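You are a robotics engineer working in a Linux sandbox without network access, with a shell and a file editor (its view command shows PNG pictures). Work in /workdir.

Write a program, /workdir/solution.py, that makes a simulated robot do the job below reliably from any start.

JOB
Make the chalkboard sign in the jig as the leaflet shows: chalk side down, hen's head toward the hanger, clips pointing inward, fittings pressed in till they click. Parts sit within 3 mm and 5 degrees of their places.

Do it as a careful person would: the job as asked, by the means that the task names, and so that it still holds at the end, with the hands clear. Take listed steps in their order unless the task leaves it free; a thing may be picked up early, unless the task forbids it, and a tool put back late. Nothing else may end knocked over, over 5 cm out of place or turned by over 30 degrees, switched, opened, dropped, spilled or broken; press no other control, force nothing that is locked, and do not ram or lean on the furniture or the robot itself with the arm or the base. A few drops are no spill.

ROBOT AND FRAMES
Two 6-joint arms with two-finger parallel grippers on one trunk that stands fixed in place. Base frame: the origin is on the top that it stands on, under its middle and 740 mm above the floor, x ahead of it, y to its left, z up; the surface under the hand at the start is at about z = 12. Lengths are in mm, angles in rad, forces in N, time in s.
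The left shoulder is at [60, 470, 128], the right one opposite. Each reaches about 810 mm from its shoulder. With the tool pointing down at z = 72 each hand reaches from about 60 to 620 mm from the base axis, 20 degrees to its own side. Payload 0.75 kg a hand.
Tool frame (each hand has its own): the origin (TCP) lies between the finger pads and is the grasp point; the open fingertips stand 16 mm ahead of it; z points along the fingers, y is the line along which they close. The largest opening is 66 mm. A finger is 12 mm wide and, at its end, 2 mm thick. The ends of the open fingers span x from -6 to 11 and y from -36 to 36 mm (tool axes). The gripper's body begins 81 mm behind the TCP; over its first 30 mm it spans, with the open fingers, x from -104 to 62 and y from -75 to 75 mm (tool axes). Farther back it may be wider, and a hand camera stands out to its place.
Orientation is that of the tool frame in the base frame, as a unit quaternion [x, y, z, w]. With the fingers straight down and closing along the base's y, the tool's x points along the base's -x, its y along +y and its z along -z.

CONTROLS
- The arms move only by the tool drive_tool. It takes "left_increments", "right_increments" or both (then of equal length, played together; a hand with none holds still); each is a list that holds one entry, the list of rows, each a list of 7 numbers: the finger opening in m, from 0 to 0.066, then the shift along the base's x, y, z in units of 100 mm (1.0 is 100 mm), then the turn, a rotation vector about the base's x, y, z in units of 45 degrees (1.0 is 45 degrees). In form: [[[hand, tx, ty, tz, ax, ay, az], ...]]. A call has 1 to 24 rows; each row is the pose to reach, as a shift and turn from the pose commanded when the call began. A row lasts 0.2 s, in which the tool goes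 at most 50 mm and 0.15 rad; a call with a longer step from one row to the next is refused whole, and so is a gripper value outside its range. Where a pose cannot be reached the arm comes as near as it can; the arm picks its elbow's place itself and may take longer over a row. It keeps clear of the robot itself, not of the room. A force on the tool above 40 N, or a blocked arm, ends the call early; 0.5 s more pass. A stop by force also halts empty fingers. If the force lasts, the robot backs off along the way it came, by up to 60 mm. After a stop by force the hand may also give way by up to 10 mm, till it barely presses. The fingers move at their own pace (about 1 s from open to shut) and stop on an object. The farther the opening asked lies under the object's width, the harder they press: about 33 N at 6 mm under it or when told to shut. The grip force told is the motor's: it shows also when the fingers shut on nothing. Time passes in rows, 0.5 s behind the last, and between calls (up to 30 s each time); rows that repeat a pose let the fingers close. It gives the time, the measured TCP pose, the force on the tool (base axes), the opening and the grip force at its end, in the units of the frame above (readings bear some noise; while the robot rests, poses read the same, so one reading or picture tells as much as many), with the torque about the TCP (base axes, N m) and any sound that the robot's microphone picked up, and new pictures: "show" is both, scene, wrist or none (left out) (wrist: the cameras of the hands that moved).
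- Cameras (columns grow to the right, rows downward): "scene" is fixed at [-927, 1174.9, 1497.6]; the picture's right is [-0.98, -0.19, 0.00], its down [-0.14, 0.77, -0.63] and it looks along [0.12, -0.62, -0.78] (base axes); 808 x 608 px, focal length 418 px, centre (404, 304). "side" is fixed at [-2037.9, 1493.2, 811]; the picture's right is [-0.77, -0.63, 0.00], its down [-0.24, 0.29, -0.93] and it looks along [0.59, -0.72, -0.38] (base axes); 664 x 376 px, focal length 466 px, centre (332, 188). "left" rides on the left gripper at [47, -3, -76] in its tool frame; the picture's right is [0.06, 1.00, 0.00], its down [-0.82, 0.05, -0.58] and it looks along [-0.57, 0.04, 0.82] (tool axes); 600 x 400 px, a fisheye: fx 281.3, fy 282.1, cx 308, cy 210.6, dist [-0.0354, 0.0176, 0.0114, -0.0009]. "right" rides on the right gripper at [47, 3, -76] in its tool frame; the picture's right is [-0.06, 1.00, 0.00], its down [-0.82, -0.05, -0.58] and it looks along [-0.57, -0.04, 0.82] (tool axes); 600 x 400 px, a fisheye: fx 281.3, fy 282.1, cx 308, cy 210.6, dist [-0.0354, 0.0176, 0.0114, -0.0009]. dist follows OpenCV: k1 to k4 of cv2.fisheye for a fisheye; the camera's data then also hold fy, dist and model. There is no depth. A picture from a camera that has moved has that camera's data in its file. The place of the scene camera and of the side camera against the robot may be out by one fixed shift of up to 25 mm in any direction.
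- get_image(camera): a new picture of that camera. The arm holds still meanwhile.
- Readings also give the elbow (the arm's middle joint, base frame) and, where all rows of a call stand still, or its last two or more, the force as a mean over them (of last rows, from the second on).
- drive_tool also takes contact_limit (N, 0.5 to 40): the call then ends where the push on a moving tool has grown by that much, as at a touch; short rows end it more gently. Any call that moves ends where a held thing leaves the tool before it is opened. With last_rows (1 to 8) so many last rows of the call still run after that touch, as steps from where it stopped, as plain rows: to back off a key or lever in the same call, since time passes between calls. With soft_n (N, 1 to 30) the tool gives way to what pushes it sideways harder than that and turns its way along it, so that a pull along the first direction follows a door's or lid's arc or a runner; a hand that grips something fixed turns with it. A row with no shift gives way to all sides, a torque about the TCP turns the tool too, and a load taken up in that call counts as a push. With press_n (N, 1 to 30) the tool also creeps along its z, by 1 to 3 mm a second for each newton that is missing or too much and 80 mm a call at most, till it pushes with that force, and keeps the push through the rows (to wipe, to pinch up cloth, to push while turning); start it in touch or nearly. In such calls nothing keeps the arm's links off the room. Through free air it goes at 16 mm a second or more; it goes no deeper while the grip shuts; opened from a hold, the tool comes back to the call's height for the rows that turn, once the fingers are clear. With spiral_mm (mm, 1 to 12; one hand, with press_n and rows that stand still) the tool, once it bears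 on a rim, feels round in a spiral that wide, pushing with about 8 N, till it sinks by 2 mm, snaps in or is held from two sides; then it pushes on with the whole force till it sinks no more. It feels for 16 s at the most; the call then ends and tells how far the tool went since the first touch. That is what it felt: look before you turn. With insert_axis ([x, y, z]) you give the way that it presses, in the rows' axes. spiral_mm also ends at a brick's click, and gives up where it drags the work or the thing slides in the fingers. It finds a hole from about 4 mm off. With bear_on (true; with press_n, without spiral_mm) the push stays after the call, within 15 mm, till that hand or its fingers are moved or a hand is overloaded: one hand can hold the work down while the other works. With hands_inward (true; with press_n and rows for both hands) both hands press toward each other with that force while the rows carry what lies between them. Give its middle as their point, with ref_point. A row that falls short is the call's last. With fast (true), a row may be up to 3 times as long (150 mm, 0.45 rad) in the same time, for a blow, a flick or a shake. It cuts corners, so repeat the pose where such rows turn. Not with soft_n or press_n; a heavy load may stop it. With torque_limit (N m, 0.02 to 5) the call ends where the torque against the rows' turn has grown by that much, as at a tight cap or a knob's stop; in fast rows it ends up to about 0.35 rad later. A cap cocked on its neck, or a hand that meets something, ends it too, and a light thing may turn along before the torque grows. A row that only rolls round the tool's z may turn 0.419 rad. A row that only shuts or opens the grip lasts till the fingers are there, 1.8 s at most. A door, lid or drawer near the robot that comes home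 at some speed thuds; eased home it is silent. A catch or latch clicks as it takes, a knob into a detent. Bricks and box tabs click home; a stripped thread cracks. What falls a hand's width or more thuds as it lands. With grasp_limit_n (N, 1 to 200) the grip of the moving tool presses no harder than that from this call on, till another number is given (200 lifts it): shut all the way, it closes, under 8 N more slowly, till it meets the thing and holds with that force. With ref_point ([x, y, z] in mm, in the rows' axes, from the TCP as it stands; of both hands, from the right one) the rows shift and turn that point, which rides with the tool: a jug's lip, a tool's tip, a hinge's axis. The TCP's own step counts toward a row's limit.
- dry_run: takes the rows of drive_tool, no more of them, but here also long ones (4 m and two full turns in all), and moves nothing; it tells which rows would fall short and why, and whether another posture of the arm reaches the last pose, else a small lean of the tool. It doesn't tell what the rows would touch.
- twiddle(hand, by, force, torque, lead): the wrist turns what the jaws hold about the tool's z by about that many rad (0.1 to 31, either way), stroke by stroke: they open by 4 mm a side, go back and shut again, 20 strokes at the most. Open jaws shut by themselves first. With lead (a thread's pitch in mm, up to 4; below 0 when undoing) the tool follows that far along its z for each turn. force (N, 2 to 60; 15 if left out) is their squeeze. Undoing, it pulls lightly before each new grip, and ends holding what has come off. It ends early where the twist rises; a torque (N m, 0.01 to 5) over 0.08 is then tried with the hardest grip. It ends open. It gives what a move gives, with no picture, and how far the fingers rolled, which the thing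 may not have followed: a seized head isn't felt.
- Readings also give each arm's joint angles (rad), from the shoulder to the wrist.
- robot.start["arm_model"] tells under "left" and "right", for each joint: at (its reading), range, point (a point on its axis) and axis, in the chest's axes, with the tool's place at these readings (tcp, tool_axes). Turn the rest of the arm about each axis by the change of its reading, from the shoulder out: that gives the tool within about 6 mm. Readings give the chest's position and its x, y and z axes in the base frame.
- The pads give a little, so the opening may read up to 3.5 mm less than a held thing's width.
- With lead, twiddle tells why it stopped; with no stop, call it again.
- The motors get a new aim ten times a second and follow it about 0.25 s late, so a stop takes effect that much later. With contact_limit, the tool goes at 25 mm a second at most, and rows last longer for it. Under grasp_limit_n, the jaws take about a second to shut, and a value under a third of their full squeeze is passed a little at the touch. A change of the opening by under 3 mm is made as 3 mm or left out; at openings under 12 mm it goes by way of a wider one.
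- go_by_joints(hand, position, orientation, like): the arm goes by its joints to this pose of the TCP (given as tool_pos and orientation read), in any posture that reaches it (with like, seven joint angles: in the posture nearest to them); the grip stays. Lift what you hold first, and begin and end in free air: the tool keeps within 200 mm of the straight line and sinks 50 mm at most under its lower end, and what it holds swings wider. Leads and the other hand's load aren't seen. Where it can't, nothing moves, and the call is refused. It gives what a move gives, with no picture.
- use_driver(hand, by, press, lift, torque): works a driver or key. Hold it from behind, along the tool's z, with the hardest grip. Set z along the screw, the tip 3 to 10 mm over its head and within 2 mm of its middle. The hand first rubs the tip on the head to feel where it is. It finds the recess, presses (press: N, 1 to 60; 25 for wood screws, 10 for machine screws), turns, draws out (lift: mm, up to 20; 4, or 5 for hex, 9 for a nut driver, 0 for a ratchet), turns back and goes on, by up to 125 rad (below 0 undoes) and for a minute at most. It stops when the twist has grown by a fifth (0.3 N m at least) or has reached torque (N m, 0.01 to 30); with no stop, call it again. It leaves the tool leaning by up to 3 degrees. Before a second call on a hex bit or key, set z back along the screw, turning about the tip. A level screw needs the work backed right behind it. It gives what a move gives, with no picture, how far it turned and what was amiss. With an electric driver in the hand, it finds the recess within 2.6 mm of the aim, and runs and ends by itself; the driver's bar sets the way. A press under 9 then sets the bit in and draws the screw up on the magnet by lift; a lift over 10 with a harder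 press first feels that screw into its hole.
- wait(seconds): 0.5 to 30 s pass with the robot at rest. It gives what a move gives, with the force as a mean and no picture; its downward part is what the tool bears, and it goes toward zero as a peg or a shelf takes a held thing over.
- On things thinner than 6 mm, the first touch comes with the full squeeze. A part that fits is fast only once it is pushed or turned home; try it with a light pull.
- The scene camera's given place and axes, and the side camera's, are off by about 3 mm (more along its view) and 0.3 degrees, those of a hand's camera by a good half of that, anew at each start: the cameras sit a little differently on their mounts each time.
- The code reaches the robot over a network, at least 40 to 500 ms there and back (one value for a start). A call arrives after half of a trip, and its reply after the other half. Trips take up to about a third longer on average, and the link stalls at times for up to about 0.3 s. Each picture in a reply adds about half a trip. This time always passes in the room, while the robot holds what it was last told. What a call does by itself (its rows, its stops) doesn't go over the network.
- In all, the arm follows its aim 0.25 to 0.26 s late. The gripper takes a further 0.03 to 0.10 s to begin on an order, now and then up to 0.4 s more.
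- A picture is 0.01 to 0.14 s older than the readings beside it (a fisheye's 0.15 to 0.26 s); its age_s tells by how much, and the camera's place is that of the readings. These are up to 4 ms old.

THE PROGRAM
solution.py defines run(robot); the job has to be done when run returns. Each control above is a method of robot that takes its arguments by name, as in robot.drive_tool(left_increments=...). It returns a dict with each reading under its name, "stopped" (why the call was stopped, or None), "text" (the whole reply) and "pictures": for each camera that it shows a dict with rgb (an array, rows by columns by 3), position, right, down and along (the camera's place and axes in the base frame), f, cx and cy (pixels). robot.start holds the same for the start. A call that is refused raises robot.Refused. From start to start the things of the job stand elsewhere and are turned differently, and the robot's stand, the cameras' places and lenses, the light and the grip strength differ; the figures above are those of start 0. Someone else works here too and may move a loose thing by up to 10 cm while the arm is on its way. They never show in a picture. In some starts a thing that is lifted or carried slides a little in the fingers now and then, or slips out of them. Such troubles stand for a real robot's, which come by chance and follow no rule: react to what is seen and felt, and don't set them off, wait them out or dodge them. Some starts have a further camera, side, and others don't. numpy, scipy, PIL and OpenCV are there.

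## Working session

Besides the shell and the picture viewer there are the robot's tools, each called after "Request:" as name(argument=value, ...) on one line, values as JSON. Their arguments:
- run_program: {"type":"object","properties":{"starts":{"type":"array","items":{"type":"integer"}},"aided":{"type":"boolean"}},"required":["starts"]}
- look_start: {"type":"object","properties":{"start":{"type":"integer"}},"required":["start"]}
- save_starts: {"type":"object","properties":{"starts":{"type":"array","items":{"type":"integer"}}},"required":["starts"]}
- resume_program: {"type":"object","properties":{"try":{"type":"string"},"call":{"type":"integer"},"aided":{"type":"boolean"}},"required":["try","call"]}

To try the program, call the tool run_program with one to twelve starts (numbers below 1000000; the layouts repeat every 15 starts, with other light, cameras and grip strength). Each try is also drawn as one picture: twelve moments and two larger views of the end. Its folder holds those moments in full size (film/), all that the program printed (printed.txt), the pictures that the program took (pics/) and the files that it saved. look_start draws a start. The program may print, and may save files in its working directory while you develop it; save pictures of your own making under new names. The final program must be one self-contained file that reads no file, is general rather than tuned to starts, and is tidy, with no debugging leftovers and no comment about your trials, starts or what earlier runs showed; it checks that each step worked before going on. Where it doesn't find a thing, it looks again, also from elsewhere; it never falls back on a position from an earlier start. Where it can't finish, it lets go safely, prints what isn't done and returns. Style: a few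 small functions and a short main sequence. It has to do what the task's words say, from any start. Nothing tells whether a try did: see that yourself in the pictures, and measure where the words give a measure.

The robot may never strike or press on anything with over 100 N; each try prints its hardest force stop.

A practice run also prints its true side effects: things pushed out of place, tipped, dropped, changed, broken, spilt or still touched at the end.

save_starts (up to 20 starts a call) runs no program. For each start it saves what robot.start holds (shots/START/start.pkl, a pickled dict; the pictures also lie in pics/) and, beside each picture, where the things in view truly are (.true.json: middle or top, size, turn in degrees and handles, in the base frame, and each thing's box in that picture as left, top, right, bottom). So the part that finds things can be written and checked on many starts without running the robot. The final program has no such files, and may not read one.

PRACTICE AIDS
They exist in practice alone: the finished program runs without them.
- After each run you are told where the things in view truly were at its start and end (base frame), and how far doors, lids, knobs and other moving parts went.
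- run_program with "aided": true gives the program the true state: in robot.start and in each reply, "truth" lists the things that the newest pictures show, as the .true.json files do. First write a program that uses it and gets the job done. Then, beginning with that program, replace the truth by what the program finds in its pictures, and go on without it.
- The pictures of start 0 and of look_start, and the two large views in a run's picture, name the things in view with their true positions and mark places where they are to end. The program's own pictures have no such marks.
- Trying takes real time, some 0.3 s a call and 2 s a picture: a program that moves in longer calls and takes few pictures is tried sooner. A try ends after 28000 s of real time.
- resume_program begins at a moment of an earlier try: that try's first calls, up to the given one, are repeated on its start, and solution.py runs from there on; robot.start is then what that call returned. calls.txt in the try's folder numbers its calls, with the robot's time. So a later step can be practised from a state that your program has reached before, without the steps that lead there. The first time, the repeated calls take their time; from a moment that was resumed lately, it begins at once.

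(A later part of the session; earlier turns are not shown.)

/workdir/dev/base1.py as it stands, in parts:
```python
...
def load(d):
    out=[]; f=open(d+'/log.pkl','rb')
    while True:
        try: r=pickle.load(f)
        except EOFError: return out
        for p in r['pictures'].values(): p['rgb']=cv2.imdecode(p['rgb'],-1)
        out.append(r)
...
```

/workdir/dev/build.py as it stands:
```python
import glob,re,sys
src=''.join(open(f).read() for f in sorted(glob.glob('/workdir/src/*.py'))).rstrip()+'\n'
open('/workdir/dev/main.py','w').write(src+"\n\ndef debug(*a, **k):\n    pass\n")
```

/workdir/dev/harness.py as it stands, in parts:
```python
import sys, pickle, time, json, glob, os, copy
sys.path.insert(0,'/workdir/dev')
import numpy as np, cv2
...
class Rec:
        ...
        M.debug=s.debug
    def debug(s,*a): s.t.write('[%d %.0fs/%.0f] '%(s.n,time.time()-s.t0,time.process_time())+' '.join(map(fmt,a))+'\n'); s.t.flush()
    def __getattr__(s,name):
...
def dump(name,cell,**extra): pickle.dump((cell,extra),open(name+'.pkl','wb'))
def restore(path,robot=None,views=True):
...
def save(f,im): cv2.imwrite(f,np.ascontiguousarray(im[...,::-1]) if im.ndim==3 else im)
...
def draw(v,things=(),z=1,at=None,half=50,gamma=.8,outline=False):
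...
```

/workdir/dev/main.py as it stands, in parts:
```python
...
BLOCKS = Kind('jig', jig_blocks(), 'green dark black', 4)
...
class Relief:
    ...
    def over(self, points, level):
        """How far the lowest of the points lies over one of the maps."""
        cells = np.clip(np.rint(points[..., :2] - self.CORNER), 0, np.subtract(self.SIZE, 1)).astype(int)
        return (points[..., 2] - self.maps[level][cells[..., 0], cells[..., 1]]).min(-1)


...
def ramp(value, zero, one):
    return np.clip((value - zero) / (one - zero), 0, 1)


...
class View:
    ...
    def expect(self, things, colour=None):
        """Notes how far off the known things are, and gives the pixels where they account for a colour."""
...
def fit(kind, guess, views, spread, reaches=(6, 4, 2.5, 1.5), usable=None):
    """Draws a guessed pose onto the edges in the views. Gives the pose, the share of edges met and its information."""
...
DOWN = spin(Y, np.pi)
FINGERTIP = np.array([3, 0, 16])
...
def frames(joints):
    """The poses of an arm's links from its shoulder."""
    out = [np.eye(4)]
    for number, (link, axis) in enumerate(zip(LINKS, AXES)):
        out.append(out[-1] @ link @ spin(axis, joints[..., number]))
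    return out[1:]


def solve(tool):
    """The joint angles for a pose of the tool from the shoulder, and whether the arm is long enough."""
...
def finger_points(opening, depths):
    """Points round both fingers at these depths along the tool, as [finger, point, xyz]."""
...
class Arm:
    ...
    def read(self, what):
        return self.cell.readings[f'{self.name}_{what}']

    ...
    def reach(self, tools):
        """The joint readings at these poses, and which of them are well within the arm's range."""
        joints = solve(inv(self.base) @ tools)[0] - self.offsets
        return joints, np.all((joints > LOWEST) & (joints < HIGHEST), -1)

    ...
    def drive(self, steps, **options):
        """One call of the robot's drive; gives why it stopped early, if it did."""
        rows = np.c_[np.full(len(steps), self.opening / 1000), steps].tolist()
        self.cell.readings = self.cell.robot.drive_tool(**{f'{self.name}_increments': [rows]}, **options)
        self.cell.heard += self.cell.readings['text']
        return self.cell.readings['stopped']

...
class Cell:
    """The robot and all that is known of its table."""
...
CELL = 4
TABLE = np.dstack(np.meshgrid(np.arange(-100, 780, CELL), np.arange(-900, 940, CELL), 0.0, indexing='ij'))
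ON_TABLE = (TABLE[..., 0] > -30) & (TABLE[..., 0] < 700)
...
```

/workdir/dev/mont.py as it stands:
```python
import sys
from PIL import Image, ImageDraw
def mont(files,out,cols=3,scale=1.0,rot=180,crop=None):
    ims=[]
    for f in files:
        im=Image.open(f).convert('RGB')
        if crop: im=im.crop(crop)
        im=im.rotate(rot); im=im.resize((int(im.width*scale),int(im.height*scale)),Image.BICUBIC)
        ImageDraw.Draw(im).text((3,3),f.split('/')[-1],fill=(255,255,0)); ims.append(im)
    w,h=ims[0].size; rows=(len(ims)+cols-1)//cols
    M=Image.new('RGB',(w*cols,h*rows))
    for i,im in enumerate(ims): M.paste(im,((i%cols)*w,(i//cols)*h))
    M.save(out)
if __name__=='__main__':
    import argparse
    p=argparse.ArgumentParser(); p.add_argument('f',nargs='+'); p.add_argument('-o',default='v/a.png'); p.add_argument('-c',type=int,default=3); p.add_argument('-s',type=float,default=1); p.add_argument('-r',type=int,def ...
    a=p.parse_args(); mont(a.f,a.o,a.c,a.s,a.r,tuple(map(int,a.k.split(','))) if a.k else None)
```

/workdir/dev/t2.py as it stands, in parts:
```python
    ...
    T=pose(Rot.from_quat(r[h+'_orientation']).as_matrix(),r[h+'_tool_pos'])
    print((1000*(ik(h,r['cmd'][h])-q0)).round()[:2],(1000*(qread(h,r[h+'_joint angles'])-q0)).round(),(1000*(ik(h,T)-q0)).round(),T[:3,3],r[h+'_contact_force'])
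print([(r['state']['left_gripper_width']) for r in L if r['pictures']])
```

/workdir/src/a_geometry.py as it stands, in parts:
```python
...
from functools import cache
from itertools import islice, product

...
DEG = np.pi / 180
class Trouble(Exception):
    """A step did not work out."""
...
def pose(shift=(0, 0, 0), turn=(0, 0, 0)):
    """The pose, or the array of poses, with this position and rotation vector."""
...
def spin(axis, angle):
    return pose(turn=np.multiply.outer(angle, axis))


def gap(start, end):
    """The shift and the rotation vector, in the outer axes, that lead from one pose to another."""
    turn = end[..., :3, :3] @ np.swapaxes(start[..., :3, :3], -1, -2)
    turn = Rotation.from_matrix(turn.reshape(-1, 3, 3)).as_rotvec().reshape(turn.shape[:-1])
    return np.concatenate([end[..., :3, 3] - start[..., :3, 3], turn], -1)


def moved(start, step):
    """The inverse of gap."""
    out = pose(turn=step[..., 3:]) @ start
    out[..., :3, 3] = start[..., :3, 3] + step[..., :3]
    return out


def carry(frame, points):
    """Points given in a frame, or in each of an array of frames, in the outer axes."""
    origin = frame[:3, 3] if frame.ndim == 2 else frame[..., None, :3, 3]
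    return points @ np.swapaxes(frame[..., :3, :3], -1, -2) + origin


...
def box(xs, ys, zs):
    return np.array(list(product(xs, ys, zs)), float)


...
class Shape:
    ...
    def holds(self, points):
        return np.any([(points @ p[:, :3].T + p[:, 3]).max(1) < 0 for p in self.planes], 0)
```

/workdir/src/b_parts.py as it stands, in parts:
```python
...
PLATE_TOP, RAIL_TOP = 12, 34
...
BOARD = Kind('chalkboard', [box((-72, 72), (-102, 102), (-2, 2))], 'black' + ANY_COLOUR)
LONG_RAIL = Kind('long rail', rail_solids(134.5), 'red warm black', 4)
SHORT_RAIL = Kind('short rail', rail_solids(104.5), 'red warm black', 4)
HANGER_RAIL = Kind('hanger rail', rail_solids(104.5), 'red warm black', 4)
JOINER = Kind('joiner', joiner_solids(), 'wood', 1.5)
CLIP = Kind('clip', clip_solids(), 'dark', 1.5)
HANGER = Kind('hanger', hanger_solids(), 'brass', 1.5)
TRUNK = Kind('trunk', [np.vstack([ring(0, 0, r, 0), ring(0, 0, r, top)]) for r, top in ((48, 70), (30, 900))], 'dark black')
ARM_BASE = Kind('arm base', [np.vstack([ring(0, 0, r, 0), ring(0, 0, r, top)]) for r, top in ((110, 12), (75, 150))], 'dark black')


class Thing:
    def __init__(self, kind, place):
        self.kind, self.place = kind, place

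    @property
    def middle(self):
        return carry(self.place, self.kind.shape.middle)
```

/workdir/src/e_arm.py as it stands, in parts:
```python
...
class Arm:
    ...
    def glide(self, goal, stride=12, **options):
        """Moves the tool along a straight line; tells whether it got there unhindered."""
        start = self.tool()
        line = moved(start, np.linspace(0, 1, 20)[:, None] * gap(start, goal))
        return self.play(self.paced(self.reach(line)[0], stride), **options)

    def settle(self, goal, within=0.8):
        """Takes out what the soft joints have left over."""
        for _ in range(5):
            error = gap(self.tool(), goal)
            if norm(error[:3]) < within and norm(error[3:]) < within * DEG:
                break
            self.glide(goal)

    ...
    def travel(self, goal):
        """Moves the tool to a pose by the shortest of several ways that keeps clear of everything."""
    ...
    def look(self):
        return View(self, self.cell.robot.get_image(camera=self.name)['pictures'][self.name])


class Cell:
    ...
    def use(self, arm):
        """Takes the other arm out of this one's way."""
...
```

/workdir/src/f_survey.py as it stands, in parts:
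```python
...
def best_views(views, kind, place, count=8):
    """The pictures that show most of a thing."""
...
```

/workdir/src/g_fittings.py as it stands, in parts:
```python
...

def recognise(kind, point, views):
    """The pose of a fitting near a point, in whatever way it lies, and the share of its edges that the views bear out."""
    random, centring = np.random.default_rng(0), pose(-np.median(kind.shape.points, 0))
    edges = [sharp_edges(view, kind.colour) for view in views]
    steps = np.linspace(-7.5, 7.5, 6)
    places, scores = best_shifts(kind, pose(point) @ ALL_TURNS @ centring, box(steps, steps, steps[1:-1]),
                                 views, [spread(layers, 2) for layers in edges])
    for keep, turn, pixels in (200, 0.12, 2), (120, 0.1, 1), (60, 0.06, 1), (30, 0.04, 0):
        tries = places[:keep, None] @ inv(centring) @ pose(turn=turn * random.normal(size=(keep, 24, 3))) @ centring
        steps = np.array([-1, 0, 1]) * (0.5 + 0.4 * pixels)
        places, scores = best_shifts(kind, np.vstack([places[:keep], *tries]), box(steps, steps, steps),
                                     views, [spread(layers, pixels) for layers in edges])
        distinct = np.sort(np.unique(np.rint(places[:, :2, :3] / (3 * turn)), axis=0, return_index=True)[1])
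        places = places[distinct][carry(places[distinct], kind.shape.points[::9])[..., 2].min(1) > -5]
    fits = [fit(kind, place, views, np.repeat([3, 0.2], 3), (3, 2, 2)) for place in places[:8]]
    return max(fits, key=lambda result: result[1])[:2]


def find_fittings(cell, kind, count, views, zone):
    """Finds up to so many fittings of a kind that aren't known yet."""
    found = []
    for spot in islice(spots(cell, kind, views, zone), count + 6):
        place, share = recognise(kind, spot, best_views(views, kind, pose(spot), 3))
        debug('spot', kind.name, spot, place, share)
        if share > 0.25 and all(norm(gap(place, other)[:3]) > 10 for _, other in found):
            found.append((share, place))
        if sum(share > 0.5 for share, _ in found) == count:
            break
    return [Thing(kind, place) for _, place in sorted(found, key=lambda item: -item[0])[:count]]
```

View /workdir/v/a.png

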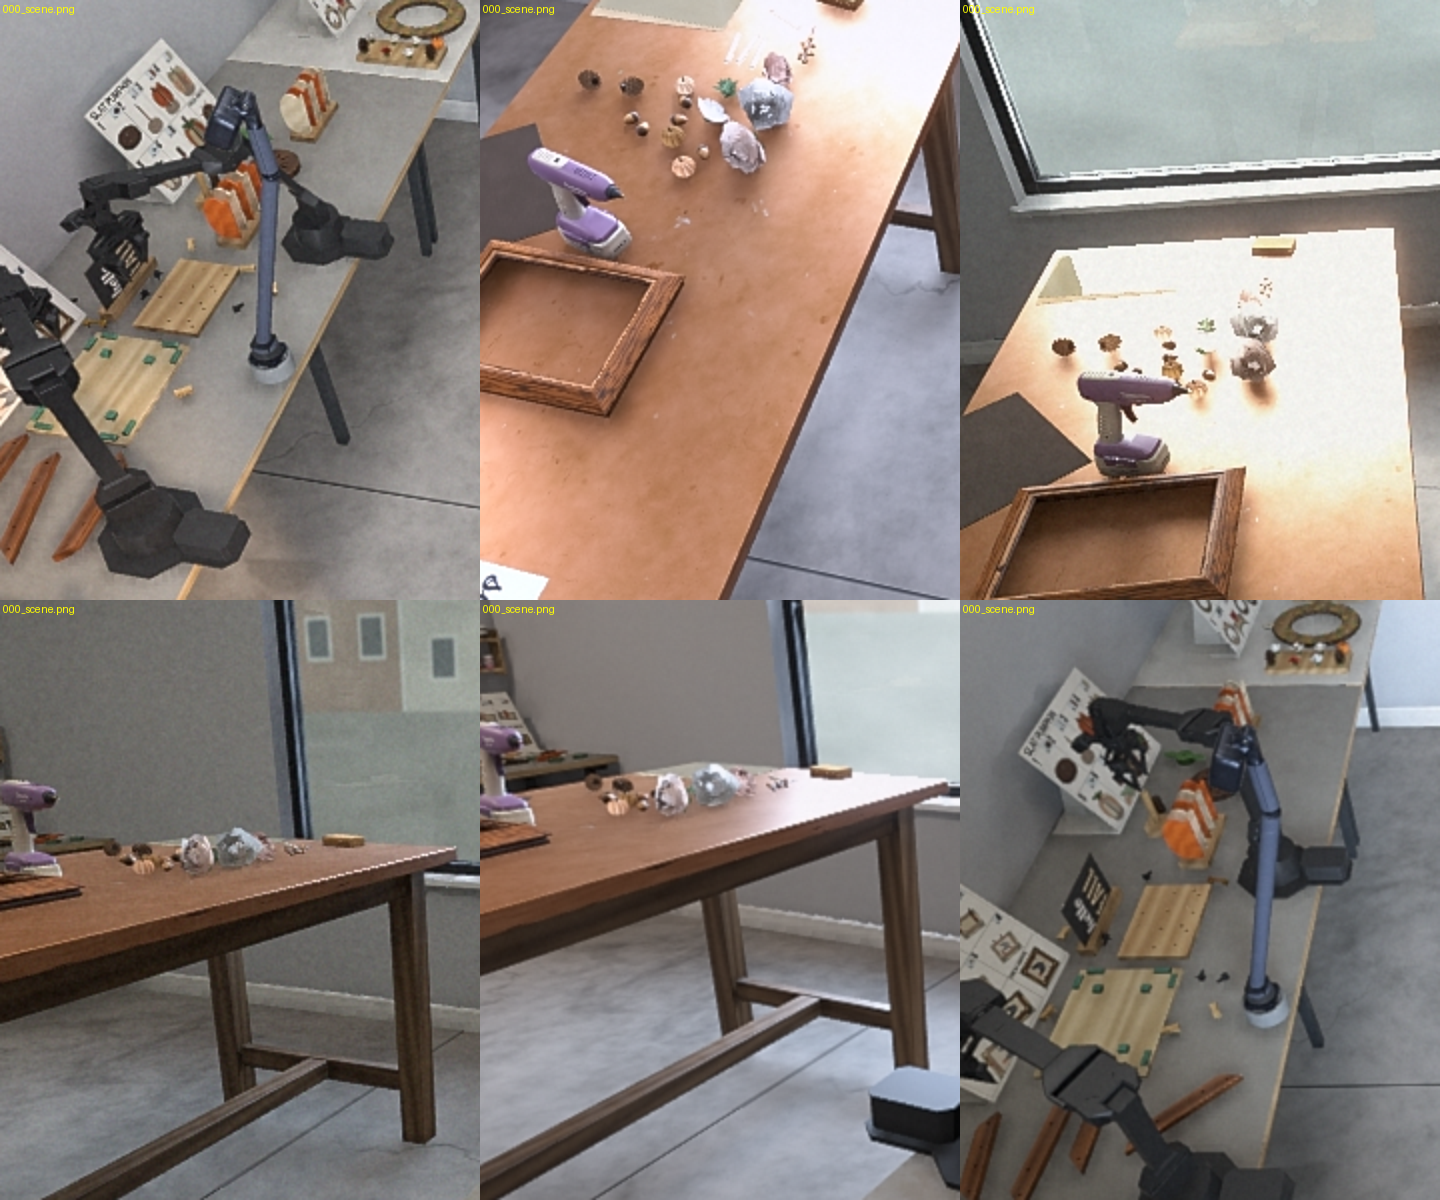

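```bash
cd /workdir && python3 - <<'E'
p='src/b_parts.py'; s=open(p).read()
s=s.replace("((48, 70), (30, 900))","((48, 90), (33, 900))").replace("((110, 12), (75, 150))","((110, 12), (100, 190))")
open(p,'w').write(s)
p='src/g_fittings.py'; s=open(p).read()
s=s.replace("""        place, share = recognise(kind, spot, best_views(views, kind, pose(spot), 3))
""","""        nearest = best_views(views, kind, pose(spot), 3)
        place, share = recognise(kind, spot, nearest)
        if share < 0.5:
            place, share = recognise(kind, spot, nearest, 15)
""")
s=s.replace("def recognise(kind, point, views):","def recognise(kind, point, views, reach=7.5):").replace("""    steps = np.linspace(-7.5, 7.5, 6)
""","""    steps = np.arange(-reach, reach + 1, 3)
""").replace("box(steps, steps, steps[1:-1])","box(steps, steps, steps[abs(steps) < 0.7 * reach])")
open(p,'w').write(s)
E
cat > src/h_grips.py <<'E'
# ---------------------------------------------------------------- ways to hold a part

def rail_pinches():
    for along, tilt, side in product(range(-50, 51, 25), range(-40, 41, 5), (1, -1)):
        yield (along, 0, 13), side * Y, -Z, tilt, (0, 7), 37.8, abs(along) / 150


def fitting_pinches(middle, axis, width, cost):
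    for tilt, side, aside, depth in product(range(0, 360, 5), (1, -1), (-2, 0, 2), (0.5, 2, 3.5, 5)):
        yield middle, side * axis, -Z, tilt, (aside, depth), width, cost + abs(aside) / 10 + (5 - depth) ** 2 / 30


def board_pinches():
    for along, tilt, end, side in product(range(-40, 41, 20), range(-50, 51, 10), (1, -1), (1, -1)):
        yield (along, -102 * end, 0), side * Z, end * Y, tilt, (0, 20), 4, abs(along) / 150 + abs(tilt) / 100


PINCHES = {LONG_RAIL: [rail_pinches()], SHORT_RAIL: [rail_pinches()], HANGER_RAIL: [rail_pinches()], BOARD: [board_pinches()],
           JOINER: [fitting_pinches(5.5 * Z, X, 38, 0), fitting_pinches(5.5 * Z, Y, 13, 0.3)],
           CLIP: [fitting_pinches(6.5 * Z, X, 14, 0), fitting_pinches(8.5 * Z, Y, 16, 0)],
           HANGER: [fitting_pinches(5.5 * Z, X, 54, 0), *(fitting_pinches((x, 0, 5.5), Y, 12, 0.6) for x in (21, -21))]}
SLACK = 9


@cache
def grips(kind):
    """The tool's poses on a part, the part's width at each, and what speaks against each."""
    out = []
    for middle, axis, ahead, tilt, (aside, depth), width, cost in chain(*PINCHES[kind]):
        tool = pose(middle)
        tool[:3, :3] = np.c_[np.cross(axis, ahead), axis, ahead]
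        tool = tool @ spin(Y, tilt * DEG) @ pose((aside, 0, depth) - FINGERTIP)
        fingers = finger_points(width + 5, np.arange(17, -8, -3)).reshape(-1, 3)
        if not kind.shape.holds(carry(tool, np.vstack([fingers + X, fingers - X]))).any():
            out.append((tool, width, cost))
    return [np.array(column) for column in zip(*out)]


def awkwardness(arm, kind, place, relief):
    """For each grip, how hard it is to take or to leave a part at a place; infinite where it can't be done."""
    tools, widths, _ = grips(kind)
    tools = place @ tools
    cost = np.where(tools[:, 2, 2] < -0.45, 1 + tools[:, 2, 2], np.inf)
    for width, poses in product(np.unique(widths), (tools, tools @ pose(-30 * Z), pose(25 * Z) @ tools)):
        chosen = np.flatnonzero(np.isfinite(cost) & (widths == width))
        joints, good = arm.reach(poses[chosen])
        cost[chosen[~good]] = np.inf
        room = arm.room(joints[good], relief, min(66, width + SLACK))
        cost[chosen[good]] += np.array([np.inf, 0.5, 0.1, 0])[room] + 0.1 * ramp(joints[good, 2], 1, 0.66)
    return cost


RESTS = {JOINER: [(0 * X, 0.2), (90 * X, 0), (-90 * X, 0)], HANGER: [(0 * X, 0.2), (90 * X, 0), (-90 * X, 0)],
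         CLIP: [(90 * Y, 0), (-90 * Y, 0), (90 * X, 0.2)]}


def resting_places(cell, thing, relief):
    """Poses on the bare table in which a part can be left to be gripped anew, and what speaks against each."""
    free = cv2.distanceTransform(np.uint8((relief.over(TABLE[:, :, None], 0) == 0) & ON_TABLE), cv2.DIST_L2, 5) * CELL
    radii = np.array([norm(TABLE - arm.shoulder[:3, 3] * (1, 1, 0), axis=2) for arm in cell.arms])
    roomy = np.minimum(free, 75) - 0.5 * np.maximum(0, 150 - norm(TABLE, axis=2))
    out = []
    for merit in roomy - 0.5 * radii.max(0), *(roomy - 0.2 * abs(radii - 330) - 0.05 * abs(TABLE[..., 1])):
        spot = TABLE.reshape(-1, 3)[np.where((free > 40) & (TABLE[..., 0] < cell.jig[0, 3]), merit, -np.inf).argmax()]
        for (tilt, cost), turn in product(RESTS.get(thing.kind, [(0 * X, 0)]), range(0, 360, 30)):
            place = pose(spot, turn * DEG * Z) @ pose(turn=tilt * DEG)
            points = carry(place, thing.kind.shape.points)
            lift = -points[:, 2].min() * Z
            if relief.over(points + lift + 8 * Z, 2) > 0:
                out.append((pose(lift) @ place, cost))
    return out


def plan(cell, thing, goals):
    """The arm, the grip and the target of the first move on the easiest way that brings a part to one of its goals."""
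    relief, grip_costs = cell.relief(thing), np.tile(grips(thing.kind)[2], 2) + 1.5

    def costs(place):
        return np.concatenate([awkwardness(arm, thing.kind, place, relief) for arm in cell.arms])

    start, targets = costs(thing.place) + grip_costs, list(goals)
    onward = np.array([costs(goal) for goal in goals])
    if (start + onward).min() > 4:
        places, risks = zip(*resting_places(cell, thing, relief))
        there, last = np.array([costs(place) for place in places]), onward
        for _ in range(3):
            onward = np.vstack([last, there + (risks + (there + grip_costs + onward.min(0)).min(1))[:, None]])
        targets += places
    target, side, grip = np.unravel_index((start + onward).argmin(), (len(targets), 2, len(start) // 2))
    debug('plan', thing.kind.name, (start + onward).min(), start.min(), target, len(goals), side, grips(thing.kind)[1][grip], grips(thing.kind)[2][grip], 'lean', [np.degrees(np.arccos(-(p @ grips(thing.kind)[0][grip])[2, 2])) for p in (thing.place, targets[target])], targets[target])
    if np.isinf((start + onward).min()):
        raise Trouble(f'no way to grip the {thing.kind.name}')
    return cell.arms[side], grip, targets[target], target < len(goals)


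E
cat >> src/b_parts.py <<'E'
E
python3 - <<'E'
p='/workdir/src/a_geometry.py'; s=open(p).read()
s=s.replace("import islice","import chain, islice"); open(p,'w').write(s)
p='/workdir/src/b_parts.py'; s=open(p).read()
s=s.replace('''

class Thing''','''

SEATS = {kind: [pose((x, y, z), turn * DEG * Z) for x, y, turn in seats] for kind, z, seats in (
    (LONG_RAIL, PLATE_TOP, [(-85.7, 0, -90), (85.7, 0, 90)]),
    (HANGER_RAIL, PLATE_TOP, [(0, 115.7, 180)]),
    (SHORT_RAIL, PLATE_TOP, [(0, -115.7, 0)]),
    (JOINER, RAIL_TOP, [(84 * a, 114 * b, -45 * a * b) for a, b in product((1, -1), repeat=2)]),
    (BOARD, RAIL_TOP - 2.5, [(0, 0, 0)]),
    (CLIP, RAIL_TOP, [(84.3 * a, 52 * b, 90 * a) for a, b in product((1, -1), repeat=2)]),
    (HANGER, RAIL_TOP, [(0, 121.1, 0)]))}


class Thing''',1).replace("'dark black')\n\n\nSEATS","'dark black')\nSEATS"); open(p,'w').write(s)
E
python3 dev/build.py; cat > dev/t14.py <<'E'
from harness import *
def run(s):
    cell,_=restore(f'runs/008_start{s}/e.pkl',views=False); out=[]; t0=time.time()
    L=[]; M.debug=lambda *a:L.append(a)
    [t for t in cell.things if t.kind is SHORT_RAIL][0].kind=HANGER_RAIL
    for kind,seats in SEATS.items():
        seats=[cell.jig@x for x in seats]
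        for t in [t for t in cell.things if t.kind is kind]:
            if kind is BOARD: t.place=seats[0]; continue
            o=kind.name[0]+'%d,%d'%tuple(t.place[:2,3])
            for k in range(4):
                goals=seats+([x@spin(Z,np.pi) for x in seats] if kind in(JOINER,HANGER) else [])
                try: arm,g,target,fin=plan(cell,t,goals)
                except Trouble: o+=' NONE%.1f'%L[-1][3]; target,fin=seats[0],True
                else: o+=' %s%.1f[%d:%d>%d]'%(arm.name[0].upper(),L[-1][2],L[-1][7],*np.nan_to_num(L[-1][10]))
                t.place=target
                if fin: break
            seats=[x for x in seats if norm(gap(x,target)[:3])>1]; out.append(o)
    print(s,round(time.time()-t0),' | '.join(out),flush=True)
from multiprocessing import Pool
Pool(2).map(run,[int(x) for x in sys.argv[1:]] or (1,2,3,4,5,6,7,8,9,11,12,14),1)
E
time python3 dev/t14.py 1 8 3 14
```

```text
8 38 l509,553 L1.7[37:0>0] | l203,521 L2.2[37:10>10] | h358,520 L1.7[37:0>0] | s7,251 L1.7[37:0>0] | j388,-19 L3.0[13:30>30] | j158,22 L2.0[38:1>4] | j53,-110 R2.3[38:6>4] | j69,-328 R3.0[13:25>25] | c419,-285 R3.8[16:28>59] | c389,-169 NONEinf | c117,172 L5.0[16:0>0] L2.8[16:39>50] | c95,120 L3.3[16:53>35] | h509,-241 R3.7[54:5>9] L2.0[54:4>4]
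1 46 l170,251 L1.7[37:0>0] | l398,363 L1.7[37:9>10] | h256,324 L1.7[37:0>0] | s478,299 L3.0[37:29>30] | j437,-446 R1.9[38:5>4] | j602,-333 R1.9[38:5>4] | j184,-19 L1.9[38:1>0] | j431,-222 R2.9[13:25>25] | c118,-231 R3.7[16:31>59] | c116,-167 R4.8[16:6>4] L2.8[16:49>40] | c274,-455 NONEinf | c625,-232 R6.4[16:47>44] L3.2[16:49>40] | h425,-301 R4.6[12:8>4] L1.9[54:0>0]
3 24 l334,376 L1.7[37:0>0] | l50,233 L1.7[37:4>4] | h509,337 L2.0[37:15>15] | s241,399 L2.1[37:25>25] | j472,-325 R2.8[13:25>25] | j342,-142 R2.2[13:0>4] | j134,-20 L1.9[38:2>0] | j91,-299 R2.8[13:26>25] | c359,-363 NONEinf | c558,-270 R5.2[16:5>4] R3.2[16:35>55] | c164,-350 NONEinf | c499,-201 NONEinf | h66,-208 R2.7[54:35>35]
14 27 l318,365 L1.7[37:0>0] | l211,360 L1.7[37:5>4] | h500,376 L1.7[37:0>0] | s84,213 L2.2[37:25>24] | j58,-232 R1.9[38:4>0] | j381,-386 NONEinf | j611,-260 R2.4[13:7>4] | j163,57 L1.9[38:10>4] | c470,-84 NONEinf | c86,-296 R2.8[16:36>50] | c433,-163 NONEinf | c485,-233 R2.1[16:3>24] | h19,-102 R2.7[54:27>29]
real	1m13.851s
user	2m13.385s
sys	0m0.331s
```

```bash
cd /workdir && grep calibrated runs/008*/dbg.txt; sed -n 72,80p runs/008_start1/calls.txt | cut -c1-100; cat > src/i_handling.py <<'E'
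# ---------------------------------------------------------------- picking up and putting down

def take(cell, arm, thing, grip):
    """Grips a part and lifts it."""
    tool, width = (column[grip] for column in grips(thing.kind)[:2])
    cell.use(arm).travel(thing.place @ tool @ pose(-30 * Z))
    view = arm.look()
    place, share, _ = fit(thing.kind, thing.place, [view], np.array([3, 3, 1, 0.01, 0.01, 0.05]))
    debug('take', gap(thing.place, place), share, view=view, things=[Thing(thing.kind, place)])
    if share < 0.25:
        raise Trouble(f'the {thing.kind.name} is not where it was')
    thing.place = place
    arm.opening = min(66, width + SLACK)
    arm.glide(place @ tool @ pose(-16 * Z))
    arm.settle(place @ tool @ pose(-16 * Z))
    arm.glide(place @ tool, 4)
    arm.settle(place @ tool)
    arm.grip(0)
    debug('gripped', arm.width, arm.read('gripper_force'), gap(arm.tool(), place @ tool))
    arm.load, arm.hold = thing, inv(arm.tool()) @ place
    arm.glide(pose(25 * Z) @ arm.tool(), 6)


E
python3 - <<'E'
p='/workdir/src/e_arm.py'; s=open(p).read()
s=s.replace("""            error = gap(self.tool(), goal)
""","""            error = gap(self.tool(), goal)
            debug('settle', error[:3], error[3:] / DEG, 1000 * (self.reach(goal)[0] - self.joints))
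""");open(p,'w').write(s)
p='/workdir/dev/harness.py'; s=open(p).read()
s=s.replace("    def debug(s,*a): s.t.write(","""    def debug(s,*a,view=None,things=()):
        for v in ([] if view is None else view if isinstance(view,list) else [view]):
            os.makedirs('dbg',exist_ok=True); save('dbg/%04d_%s.png'%(v.n,a[0]),draw(v,things,z=1.5))
            pickle.dump((v.arm.name,v.arm.errors,v.arm.grey,{k:x for k,x in v.__getstate__().items() if k!='arm'},list(things)),open('dbg/%04d_%s.pkl'%(v.n,a[0]),'wb'))
        s.t.write(""")
s+='''
def now(r,name=''):
    return [(t['name'],t['centre'],t['yaw'],t.get('tilt',0)) for t in r.get('truth',[]) if name in t['name']]
'''
open(p,'w').write(s)
E
python3 dev/build.py; cat > solution.py <<'E'
import sys; sys.path.insert(0,'/workdir/dev')
from harness import *
def run(robot):
    r=Rec(robot); D=r.debug; cell,_=restore('/workdir/runs/008_start1/e.pkl',r)
    t=[t for t in cell.things if t.kind is LONG_RAIL][0]
    arm,g,target,fin=plan(cell,t,[cell.jig@x for x in SEATS[LONG_RAIL]])
    take(cell,arm,t,g)
    v=arm.look(); P,sh,_=fit(t.kind,arm.tool()@arm.hold,[v],np.repeat([3,.03],3)); D('hold',gap(arm.tool()@arm.hold,P),sh,view=v,things=[Thing(t.kind,P)])
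    arm.travel(pose(40*Z)@target@inv(arm.hold)); arm.settle(pose(30*Z)@target@inv(arm.hold))
    v=arm.look(); P,sh,_=fit(t.kind,arm.tool()@arm.hold,[v],np.repeat([3,.03],3)); v.expect([Thing(t.kind,P)]); J,s2,_=fit(BLOCKS,cell.jig,[v],np.repeat([3,.02],3))
    D('hover',gap(arm.tool()@arm.hold,P),sh,gap(cell.jig,J),s2,view=v,things=[Thing(t.kind,P),Thing(BLOCKS,J)])
    arm.hold=inv(arm.tool())@P; goal=J@inv(cell.jig)@target@inv(arm.hold)
    arm.settle(pose(16*Z)@goal); arm.glide(goal,3); D('down',gap(arm.tool(),goal),arm.read('contact_force'))
    arm.grip(48); arm.glide(pose(40*Z)@goal)
    v=arm.look(); D('placed',view=v,things=[Thing(t.kind,target)])
E
```

```text
runs/008_start1/dbg.txt:[75 234s/5] calibrated
runs/008_start11/dbg.txt:[77 249s/6] calibrated
runs/008_start12/dbg.txt:[75 235s/5] calibrated
runs/008_start14/dbg.txt:[77 253s/6] calibrated
runs/008_start2/dbg.txt:[74 216s/5] calibrated
runs/008_start3/dbg.txt:[75 238s/6] calibrated
runs/008_start4/dbg.txt:[75 236s/6] calibrated
runs/008_start5/dbg.txt:[75 235s/5] calibrated
runs/008_start6/dbg.txt:[74 224s/6] calibrated
runs/008_start7/dbg.txt:[75 224s/5] calibrated
runs/008_start8/dbg.txt:[74 226s/5] calibrated
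runs/008_start9/dbg.txt:[76 245s/5] calibrated
72 144.4 s drive_tool
73 144.6 s get_image
74 147.8 s drive_tool
75 147.9 s get_image
76 152.0 s drive_tool
77 152.2 s get_image
78 154.7 s drive_tool
79 154.9 s get_image
80 157.6 s drive_tool
```

Request:
resume_program(try="008_start1", call=75)

```text
start 1: the program ran to its end; ended at 201 s after 33 calls; force stops 0; side effects: none; picture: runs/010_start1/film.png
truly, at the start (base frame, mm): long rail middle [172.0, 251.0, 11.0], turned 88.0 degrees; short rail middle [257.0, 324.0, 11.0], turned -102.0 degrees; long rail middle [401.0, 362.0, 11.0], turned -92.0 degrees; hanger rail middle [481.0, 297.0, 11.0], turned 94.0 degrees; hen chalkboard middle [475.0, -285.0, 78.0], turned -90.0 degrees; bow tie joiner middle [429.0, -226.0, 11.0], turned -67.0 degrees; bow tie joiner middle [433.0, -449.0, 11.0], turned 129.0 degrees; bow tie joiner middle [184.0, -20.0, 11.0], turned -64.0 degrees; bow tie joiner middle [599.0, -338.0, 11.0], turned -136.0 degrees; retaining clip middle [276.0, -463.0, 7.0], turned -176.0 degrees; retaining clip middle [108.0, -235.0, 7.0], turned 66.0 degrees; retaining clip middle [631.0, -239.0, 7.0], turned -141.0 degrees; retaining clip middle [109.0, -174.0, 7.0], turned 100.0 degrees; picture hanger middle [420.0, -304.0, 13.0], turned -16.0 degrees; orange pumpkin slat middle [305.0, -513.0, 78.0], turned 0.0 degrees; cream pumpkin slat middle [305.0, -554.0, 78.0], turned 0.0 degrees
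truly, at the end (base frame, mm): long rail middle [264.0, 29.0, 23.0], turned -90.0 degrees; short rail middle [257.0, 324.0, 11.0], turned -102.0 degrees; long rail middle [401.0, 362.0, 11.0], turned -92.0 degrees; hanger rail middle [481.0, 297.0, 11.0], turned 94.0 degrees; hen chalkboard middle [475.0, -285.0, 78.0], turned -90.0 degrees; bow tie joiner middle [429.0, -226.0, 11.0], turned -67.0 degrees; bow tie joiner middle [433.0, -449.0, 11.0], turned 129.0 degrees; bow tie joiner middle [184.0, -20.0, 11.0], turned -64.0 degrees; bow tie joiner middle [599.0, -338.0, 11.0], turned -136.0 degrees; retaining clip middle [276.0, -463.0, 7.0], turned -176.0 degrees; retaining clip middle [108.0, -235.0, 7.0], turned 66.0 degrees; retaining clip middle [631.0, -239.0, 7.0], turned -141.0 degrees; retaining clip middle [109.0, -174.0, 7.0], turned 100.0 degrees; picture hanger middle [420.0, -304.0, 13.0], turned -16.0 degrees; orange pumpkin slat middle [305.0, -513.0, 78.0], turned 0.0 degrees; cream pumpkin slat middle [305.0, -554.0, 78.0], turned 0.0 degrees
```

```bash
cd /workdir && cut -c1-170 runs/010_start1/dbg.txt; rm -f v/a.png; python3 dev/mont.py runs/010_start1/dbg/*.png -c 2 -r 0 -s .75; tail -2 runs/010_start1/calls.txt
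```

```text
[0 0s/1] plan long rail 1.70 1.60 0 2 0 37.80 0.00 lean (0.00 0.00) <[264.8  31.6  12. ] [-89.6   0.    0. ]>
[4 12s/1] take [-0.13 -1.37 -0.21 -0.   -0.   -0.  ] 0.76
[5 13s/1] settle [0.64 0.69 1.13] [-0.04 -0.05  0.12] [ 3.31 -4.68  0.    0.54  3.72  0.79]
[6 15s/1] settle [-0.38 -0.9  -1.06] [ 0.21 -0.13 -0.36] [-6.18  6.26 -1.97  4.87 -2.03 -3.04]
[7 15s/1] settle [-1.06  1.08  1.5 ] [-0.36 -0.06  0.04] [ -0.29 -12.41   6.6   -2.55  -0.31   0.61]
[8 17s/1] settle [ 1.09  0.61 -1.02] [ 0.54 -0.12  0.13] [ 0.11  7.25 -3.18  8.03  3.33 -7.34]
[9 17s/1] settle [-1.09 -0.14  0.48] [-0.62  0.19 -0.13] [  2.18  -7.63   5.93 -10.23  -6.53  10.98]
[11 19s/1] settle [ 1.25 -1.37 -0.05] [-0.02 -0.4   0.06] [-2.97  3.51 -3.71  8.41 -3.21 -9.88]
[12 20s/1] settle [-0.57 -0.23  0.68] [-0.06  0.44  0.37] [  3.52  -0.62  -2.51 -10.27   5.69   4.22]
[13 21s/1] settle [ 1.21 -0.69 -0.08] [-0.35 -0.39 -0.19] [ 0.33 -1.4   1.92  4.75 -8.98  0.32]
[14 22s/1] settle [-0.91 -1.21  0.86] [-0.2   0.1  -0.19] [-2.98 -1.92 -1.84 -4.46  1.41  3.51]
[15 23s/1] settle [ 0.58  2.91 -3.14] [0.94 0.13 0.14] [ 3.21 11.49  1.58  7.31  2.55 -4.26]
[17 25s/1] gripped 37.60 27.80 [-0.02 -4.11  2.67 -0.02 -0.   -0.  ]
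[19 28s/1] hold [-0.18 -0.06 -0.29  0.   -0.01  0.  ] 0.82
[21 36s/1] settle [ 1.96  0.76 -7.94] [-0.39 -1.02  0.81] [ -1.21  -0.22  28.15  13.97 -41.69 -19.1 ]
[22 37s/1] settle [ 0.93 -0.25  1.93] [-0.04 -0.09 -0.26] [ 1.1  -0.94 -5.18  1.13  4.92  5.19]
[23 38s/1] settle [ 0.42  0.04 -1.38] [-0.21  0.07 -0.1 ] [ 1.89  0.14  4.67 -2.81 -7.6   4.6 ]
[24 39s/1] settle [0.92 0.35 2.95] [0.12 0.08 0.47] [ 2.14 -1.57 -7.75 -0.29 11.71 -6.1 ]
[25 40s/1] settle [-0.93  0.75 -2.06] [ 0.23 -0.33 -0.34] [-3.88 -0.51  8.03  7.2  -6.36 -0.2 ]
[27 43s/1] hover [ 0.61 -0.16 -0.43 -0.01  0.01  0.  ] 0.86 [ 0.35 -0.1   0.39  0.   -0.   -0.  ] 0.69
[27 43s/1] settle [ -1.51   0.01 -12.34] [ 0.42 -0.53 -0.31] [ -7.49  14.42  18.89  12.23 -30.41  -6.33]
[28 45s/1] settle [ 0.41 -0.39 -1.55] [0.05 0.12 0.17] [ 1.05  4.79 -2.78 -1.61 -0.26 -1.31]
[29 46s/1] settle [0.72 0.11 0.25] [ 0.06 -0.04  0.01] [ 0.98  0.8  -2.27  1.19  2.19  0.4 ]
[30 49s/1] down [ 0.61  0.12 -1.35 -0.   -0.   -0.  ] (1.50 -2.60 2.30)
[33 54s/2] placed
107 200.4 s drive_tool
108 200.5 s get_image
```

View /workdir/v/a.png

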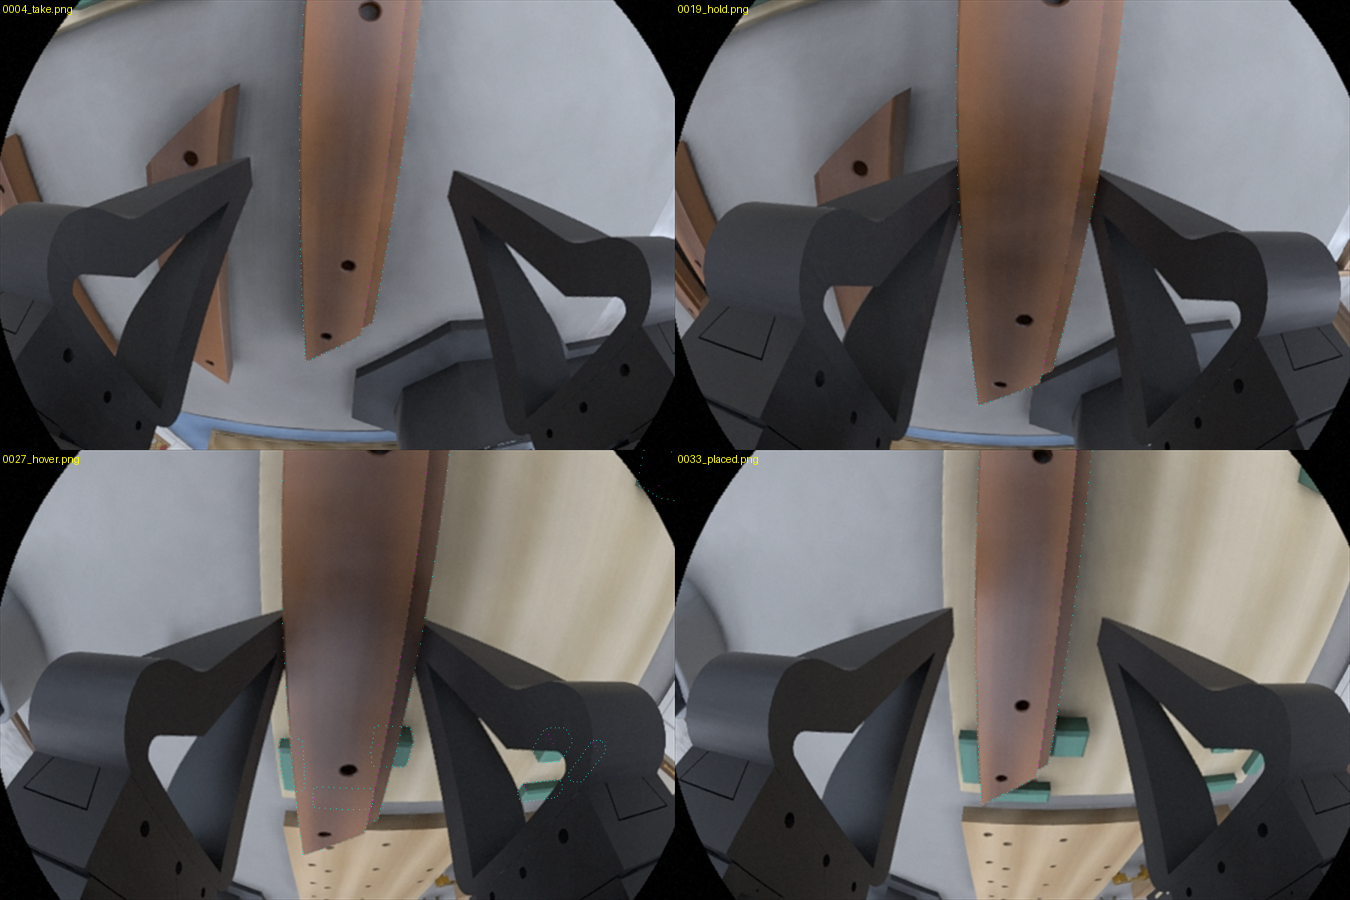

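```bash
cd /workdir && cat >> dev/harness.py <<'E'
def logs(*spec):
    out=[]
    for f,n in spec:
        h=open(f'/workdir/runs/{f}/log.pkl','rb')
        while 1:
            try: r=pickle.load(h)
            except Exception: break
            if r['n']<=n: out.append(r)
    return out
def told(r,h): return pose(r[h+'_tool_pos'],Rotation.from_quat(r[h+'_orientation']).as_rotvec())
E
cat > dev/t15.py <<'E'
from harness import *
np.set_printoptions(precision=1)
h='left'; S=pose((60,470,128)); st=pickle.load(open('shots/1/start.pkl','rb')); C=told(st,h); q0=c0=solve(inv(S)@C)[0]
for i,r in enumerate(logs(('008_start1',75),('010_start1',99))):
    kw=r['call'][1]
    if h+'_increments' in kw:
        R=np.array(kw[h+'_increments'][0]); C=moved(C,R[-1,1:]*np.repeat([100,45*DEG],3)); c=solve(inv(S)@C)[0]; q=solve(inv(S)@told(r,h))[0]
        if i>70: print(r['n'],len(R),'dc',1000*(c-c0),'dq',1000*(q-q0),'err',1000*(c-q))
        q0,c0=q,c
E
python3 dev/t15.py
```

```text
72 16 dc [ -816.2   724.7 -1058.   1165.3   459.2     2.5] dq [ -815.3   750.3 -1068.4  1131.3   461.8    57. ] err [  7.2 -25.6  48.7  -8.5 -55.8 -12. ]
74 12 dc [ 662.9 -106.6 -165.7 -896.3  396.7   13.6] dq [ 664.   -55.  -221.3 -891.6  419.   -20.3] err [  6.1 -77.2 104.2 -13.2 -78.1  21.9]
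1 24 dc [ -209.7  -269.5   670.7   196.9  -343.  -2488.9] dq [ -190.3  -322.9   753.8   163.3  -392.5 -2454. ] err [-13.4 -23.8  21.1  20.4 -28.6 -12.9]
2 24 dc [ -174.   -356.8   839.8   111.8  -484.3 -2565.2] dq [ -200.2  -386.3   846.5   155.2  -478.2 -2599.3] err [ 12.8   5.7  14.4 -22.9 -34.8  21.2]
3 5 dc [ -16.3  -66.   180.8    3.8 -159.3 -421.7] dq [ -18.3  -69.1  179.4    8.4 -144.8 -434.9] err [ 14.9   8.9  15.9 -27.6 -49.4  34.4]
5 3 dc [  0.1  65.2  15.4 -17.2 -63.1  16.8] dq [ -3.   48.   17.1  -7.5 -67.3   8.9] err [ 18.   26.   14.1 -37.3 -45.2  42.3]
6 2 dc [  7.4 -24.9   0.5   0.6  12.5   0.6] dq [  9.5 -10.9   2.   -4.3   5.8   3.8] err [ 15.9  12.   12.6 -32.4 -38.4  39. ]
7 2 dc [-10.3  26.1 -16.5  13.1 -10.6  -7.4] dq [-5.9 18.7 -8.6  7.4 -1.7 -3.7] err [ 11.5  19.4   4.7 -26.7 -47.4  35.3]
8 2 dc [  0.  -32.3  21.1 -11.1  -0.7   1.5] dq [ -0.4 -19.7   9.8 -10.6  -3.6   7.9] err [ 11.9   6.8  16.  -27.2 -44.5  28.8]
9 2 dc [ -0.2  26.9 -17.7  17.3  12.8  -9.1] dq [ -2.1  14.9  -9.1  18.3   9.9 -18.3] err [ 13.8  18.8   7.5 -28.1 -41.5  38.1]
10 2 dc [  6.6 -27.1  20.3 -20.2 -15.8  17.5] dq [ -0.5 -11.    7.7  -9.5 -12.1   5.8] err [ 20.8   2.7  20.1 -38.9 -45.2  49.8]
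11 6 dc [  2.4  70.5  19.7  -2.6 -62.8   7.9] dq [  5.6  45.   25.   -9.2 -59.4  15.1] err [ 17.7  28.2  14.7 -32.3 -48.6  42.6]
12 2 dc [ -7.2   3.  -17.5  16.8  -3.4 -14.6] dq [ -6.5   4.1  -1.2  18.7  -8.9 -14.1] err [ 17.   27.1  -1.6 -34.2 -43.   42.1]
13 2 dc [  7.3  -0.7  -2.4 -17.9  15.1   7.7] dq [  3.2   0.8  -4.4 -15.   14.7   3.9] err [ 21.1  25.6   0.5 -37.1 -42.6  45.9]
14 2 dc [  0.8  -0.9  15.6  12.2 -18.3   1.4] dq [  3.3   0.5   3.8   9.2 -10.4  -3.2] err [ 18.6  24.2  12.3 -34.1 -50.6  50.4]
15 2 dc [ -7.  -21.9 -15.  -13.8   0.8   4.6] dq [ -6.2 -13.4  -3.4 -11.8  -1.1   7.8] err [ 17.8  15.7   0.8 -36.1 -48.6  47.2]
16 2 dc [  7.2  32.3  14.2  18.2  11.7 -11. ] dq [ 6.5 15.6  7.3  8.7  0.7 -1. ] err [ 18.5  32.3   7.7 -26.6 -37.6  37.3]
17 2 dc [0. 0. 0. 0. 0. 0.] dq [-1.   2.7 -0.8  7.9  6.5 -9.5] err [ 19.5  29.7   8.5 -34.5 -44.1  46.7]
18 6 dc [  0.  -91.5 -48.3   2.3 105.8  -3.7] dq [  2.5 -68.6 -38.8  -1.8  98.5   4.1] err [ 17.    6.7  -1.  -30.4 -36.8  38.9]
20 24 dc [ -48.8  555.7 -848.1   26.8  345.2 2261.9] dq [ -21.5  540.8 -825.7  -20.3  302.5 2304.2] err [-10.3  21.6 -23.4  16.8   5.9  -3.4]
21 9 dc [ -19.1  138.6 -231.4    1.2   45.4  768. ] dq [ -17.4  153.2 -248.1   -7.    68.4  781.1] err [-11.9   7.   -6.7  25.  -17.2 -16.5]
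22 2 dc [ -1.5   0.   42.   15.1 -50.2 -24.7] dq [ -2.3   0.7  33.3  12.8 -46.6 -24.3] err [-11.1   6.3   2.   27.3 -20.7 -16.9]
23 2 dc [  1.2  -0.8 -19.2   0.8  13.6   9.7] dq [-0.8 -1.1 -9.9  3.9 12.5  0.6] err [ -9.    6.5  -7.3  24.1 -19.6  -7.8]
24 2 dc [  5.8  -0.   18.7 -10.8 -16.7   4.2] dq [ -0.2   1.7  12.4  -2.5 -19.3  10.7] err [ -3.    4.8  -1.   15.8 -17.  -14.3]
25 2 dc [  2.  -20.6 -22.8  -0.1  21.   -9.9] dq [  6.   -1.1 -15.8  -7.5  18.1  -5.9] err [ -7.  -14.7  -8.1  23.3 -14.  -18.3]
26 2 dc [ -7.8  -0.7  22.4  15.3 -15.4  -0.5] dq [ -3.    1.    9.1   9.6 -10.6  -1.9] err [-11.7 -16.5   5.3  29.  -18.9 -16.9]
28 3 dc [ -7.4  33.8  19.7  12.4 -30.4  -6.9] dq [ -8.5   9.6  21.7  13.8 -30.2  -5. ] err [-10.6   7.7   3.4  27.5 -19.1 -18.8]
29 2 dc [  1.    5.  -17.   -9.4  -0.3  -1.4] dq [ 0.1  4.  -0.5 -2.8 -2.5 -1.7] err [ -9.6   8.7 -13.1  20.9 -16.9 -18.6]
30 7 dc [  0.9  21.1  33.5   1.7 -39.9  -1.1] dq [  0.5  20.   16.8  -0.8 -34.9  -0.6] err [ -9.2   9.7   3.7  23.4 -21.8 -19. ]
31 2 dc [0. 0. 0. 0. 0. 0.] dq [-0.1 -0.   1.1  0.  -1.1 -0.1] err [ -9.1   9.7   2.5  23.4 -20.8 -18.9]
32 5 dc [  0.6 -65.7 -72.8   0.7 112.2   5. ] dq [  0.3 -30.5 -73.3  -0.5 114.5   0.8] err [ -8.8 -25.4   3.   24.6 -23.  -14.7]
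```

```bash
cd /workdir && cat > solution.py <<'E'
import sys; sys.path.insert(0,'/workdir/dev')
from harness import *
def run(robot):
    np.set_printoptions(precision=1)
    r=Rec(robot); D=r.debug; cell=Cell(r); arm=cell.arms[0]
    arm.travel(pose((330,120,110))@DOWN); c=arm.joints; c0=c.copy(); out=[]
    def go(d,n=2):
        nonlocal c
        arm.drive(np.tile(gap(frames(c)[-1],frames(c+d)[-1])/np.repeat([100,45*DEG],3),(n,1))); c=c+d; out.append(np.r_[c-c0,arm.joints-c0]*1000)
    for d in [20,10]+[2]*6+[0,0]+[-3]*12+[0]+[3]*10: go(np.full(6,d/1000))
    go(np.zeros(6),20)
    rs=np.random.default_rng(0)
    for k in range(40): go(c0+rs.normal(size=6)*.012-c if k%3==0 else rs.normal(size=6)*.005)
    np.save('o.npy',out)
E
```

```text
(no output)
```

Request:
run_program(starts=[1])

```text
start 1: the program ran to its end; ended at 86 s after 75 calls; force stops 0; side effects: none; picture: runs/011_start1/film.png
truly, at the start (base frame, mm): long rail middle [172.0, 251.0, 11.0], turned 88.0 degrees; short rail middle [257.0, 324.0, 11.0], turned -102.0 degrees; long rail middle [401.0, 362.0, 11.0], turned -92.0 degrees; hanger rail middle [481.0, 297.0, 11.0], turned 94.0 degrees; hen chalkboard middle [475.0, -285.0, 78.0], turned -90.0 degrees; bow tie joiner middle [429.0, -226.0, 11.0], turned -67.0 degrees; bow tie joiner middle [433.0, -449.0, 11.0], turned 129.0 degrees; bow tie joiner middle [184.0, -20.0, 11.0], turned -64.0 degrees; bow tie joiner middle [599.0, -338.0, 11.0], turned -136.0 degrees; retaining clip middle [276.0, -463.0, 7.0], turned -176.0 degrees; retaining clip middle [108.0, -235.0, 7.0], turned 66.0 degrees; retaining clip middle [631.0, -239.0, 7.0], turned -141.0 degrees; retaining clip middle [109.0, -174.0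, 7.0], turned 100.0 degrees; picture hanger middle [420.0, -304.0, 13.0], turned -16.0 degrees; orange pumpkin slat middle [305.0, -513.0, 78.0], turned 0.0 degrees; cream pumpkin slat middle [305.0, -554.0, 78.0], turned 0.0 degrees
truly, at the end (base frame, mm): long rail middle [172.0, 251.0, 11.0], turned 88.0 degrees; short rail middle [257.0, 324.0, 11.0], turned -102.0 degrees; long rail middle [401.0, 362.0, 11.0], turned -92.0 degrees; hanger rail middle [481.0, 297.0, 11.0], turned 94.0 degrees; hen chalkboard middle [475.0, -285.0, 78.0], turned -90.0 degrees; bow tie joiner middle [429.0, -226.0, 11.0], turned -67.0 degrees; bow tie joiner middle [433.0, -449.0, 11.0], turned 129.0 degrees; bow tie joiner middle [184.0, -20.0, 11.0], turned -64.0 degrees; bow tie joiner middle [599.0, -338.0, 11.0], turned -136.0 degrees; retaining clip middle [276.0, -463.0, 7.0], turned -176.0 degrees; retaining clip middle [108.0, -235.0, 7.0], turned 66.0 degrees; retaining clip middle [631.0, -239.0, 7.0], turned -141.0 degrees; retaining clip middle [109.0, -174.0, 7.0], turned 100.0 degrees; picture hanger middle [420.0, -304.0, 13.0], turned -16.0 degrees; orange pumpkin slat middle [305.0, -513.0, 78.0], turned 0.0 degrees; cream pumpkin slat middle [305.0, -554.0, 78.0], turned 0.0 degrees
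```

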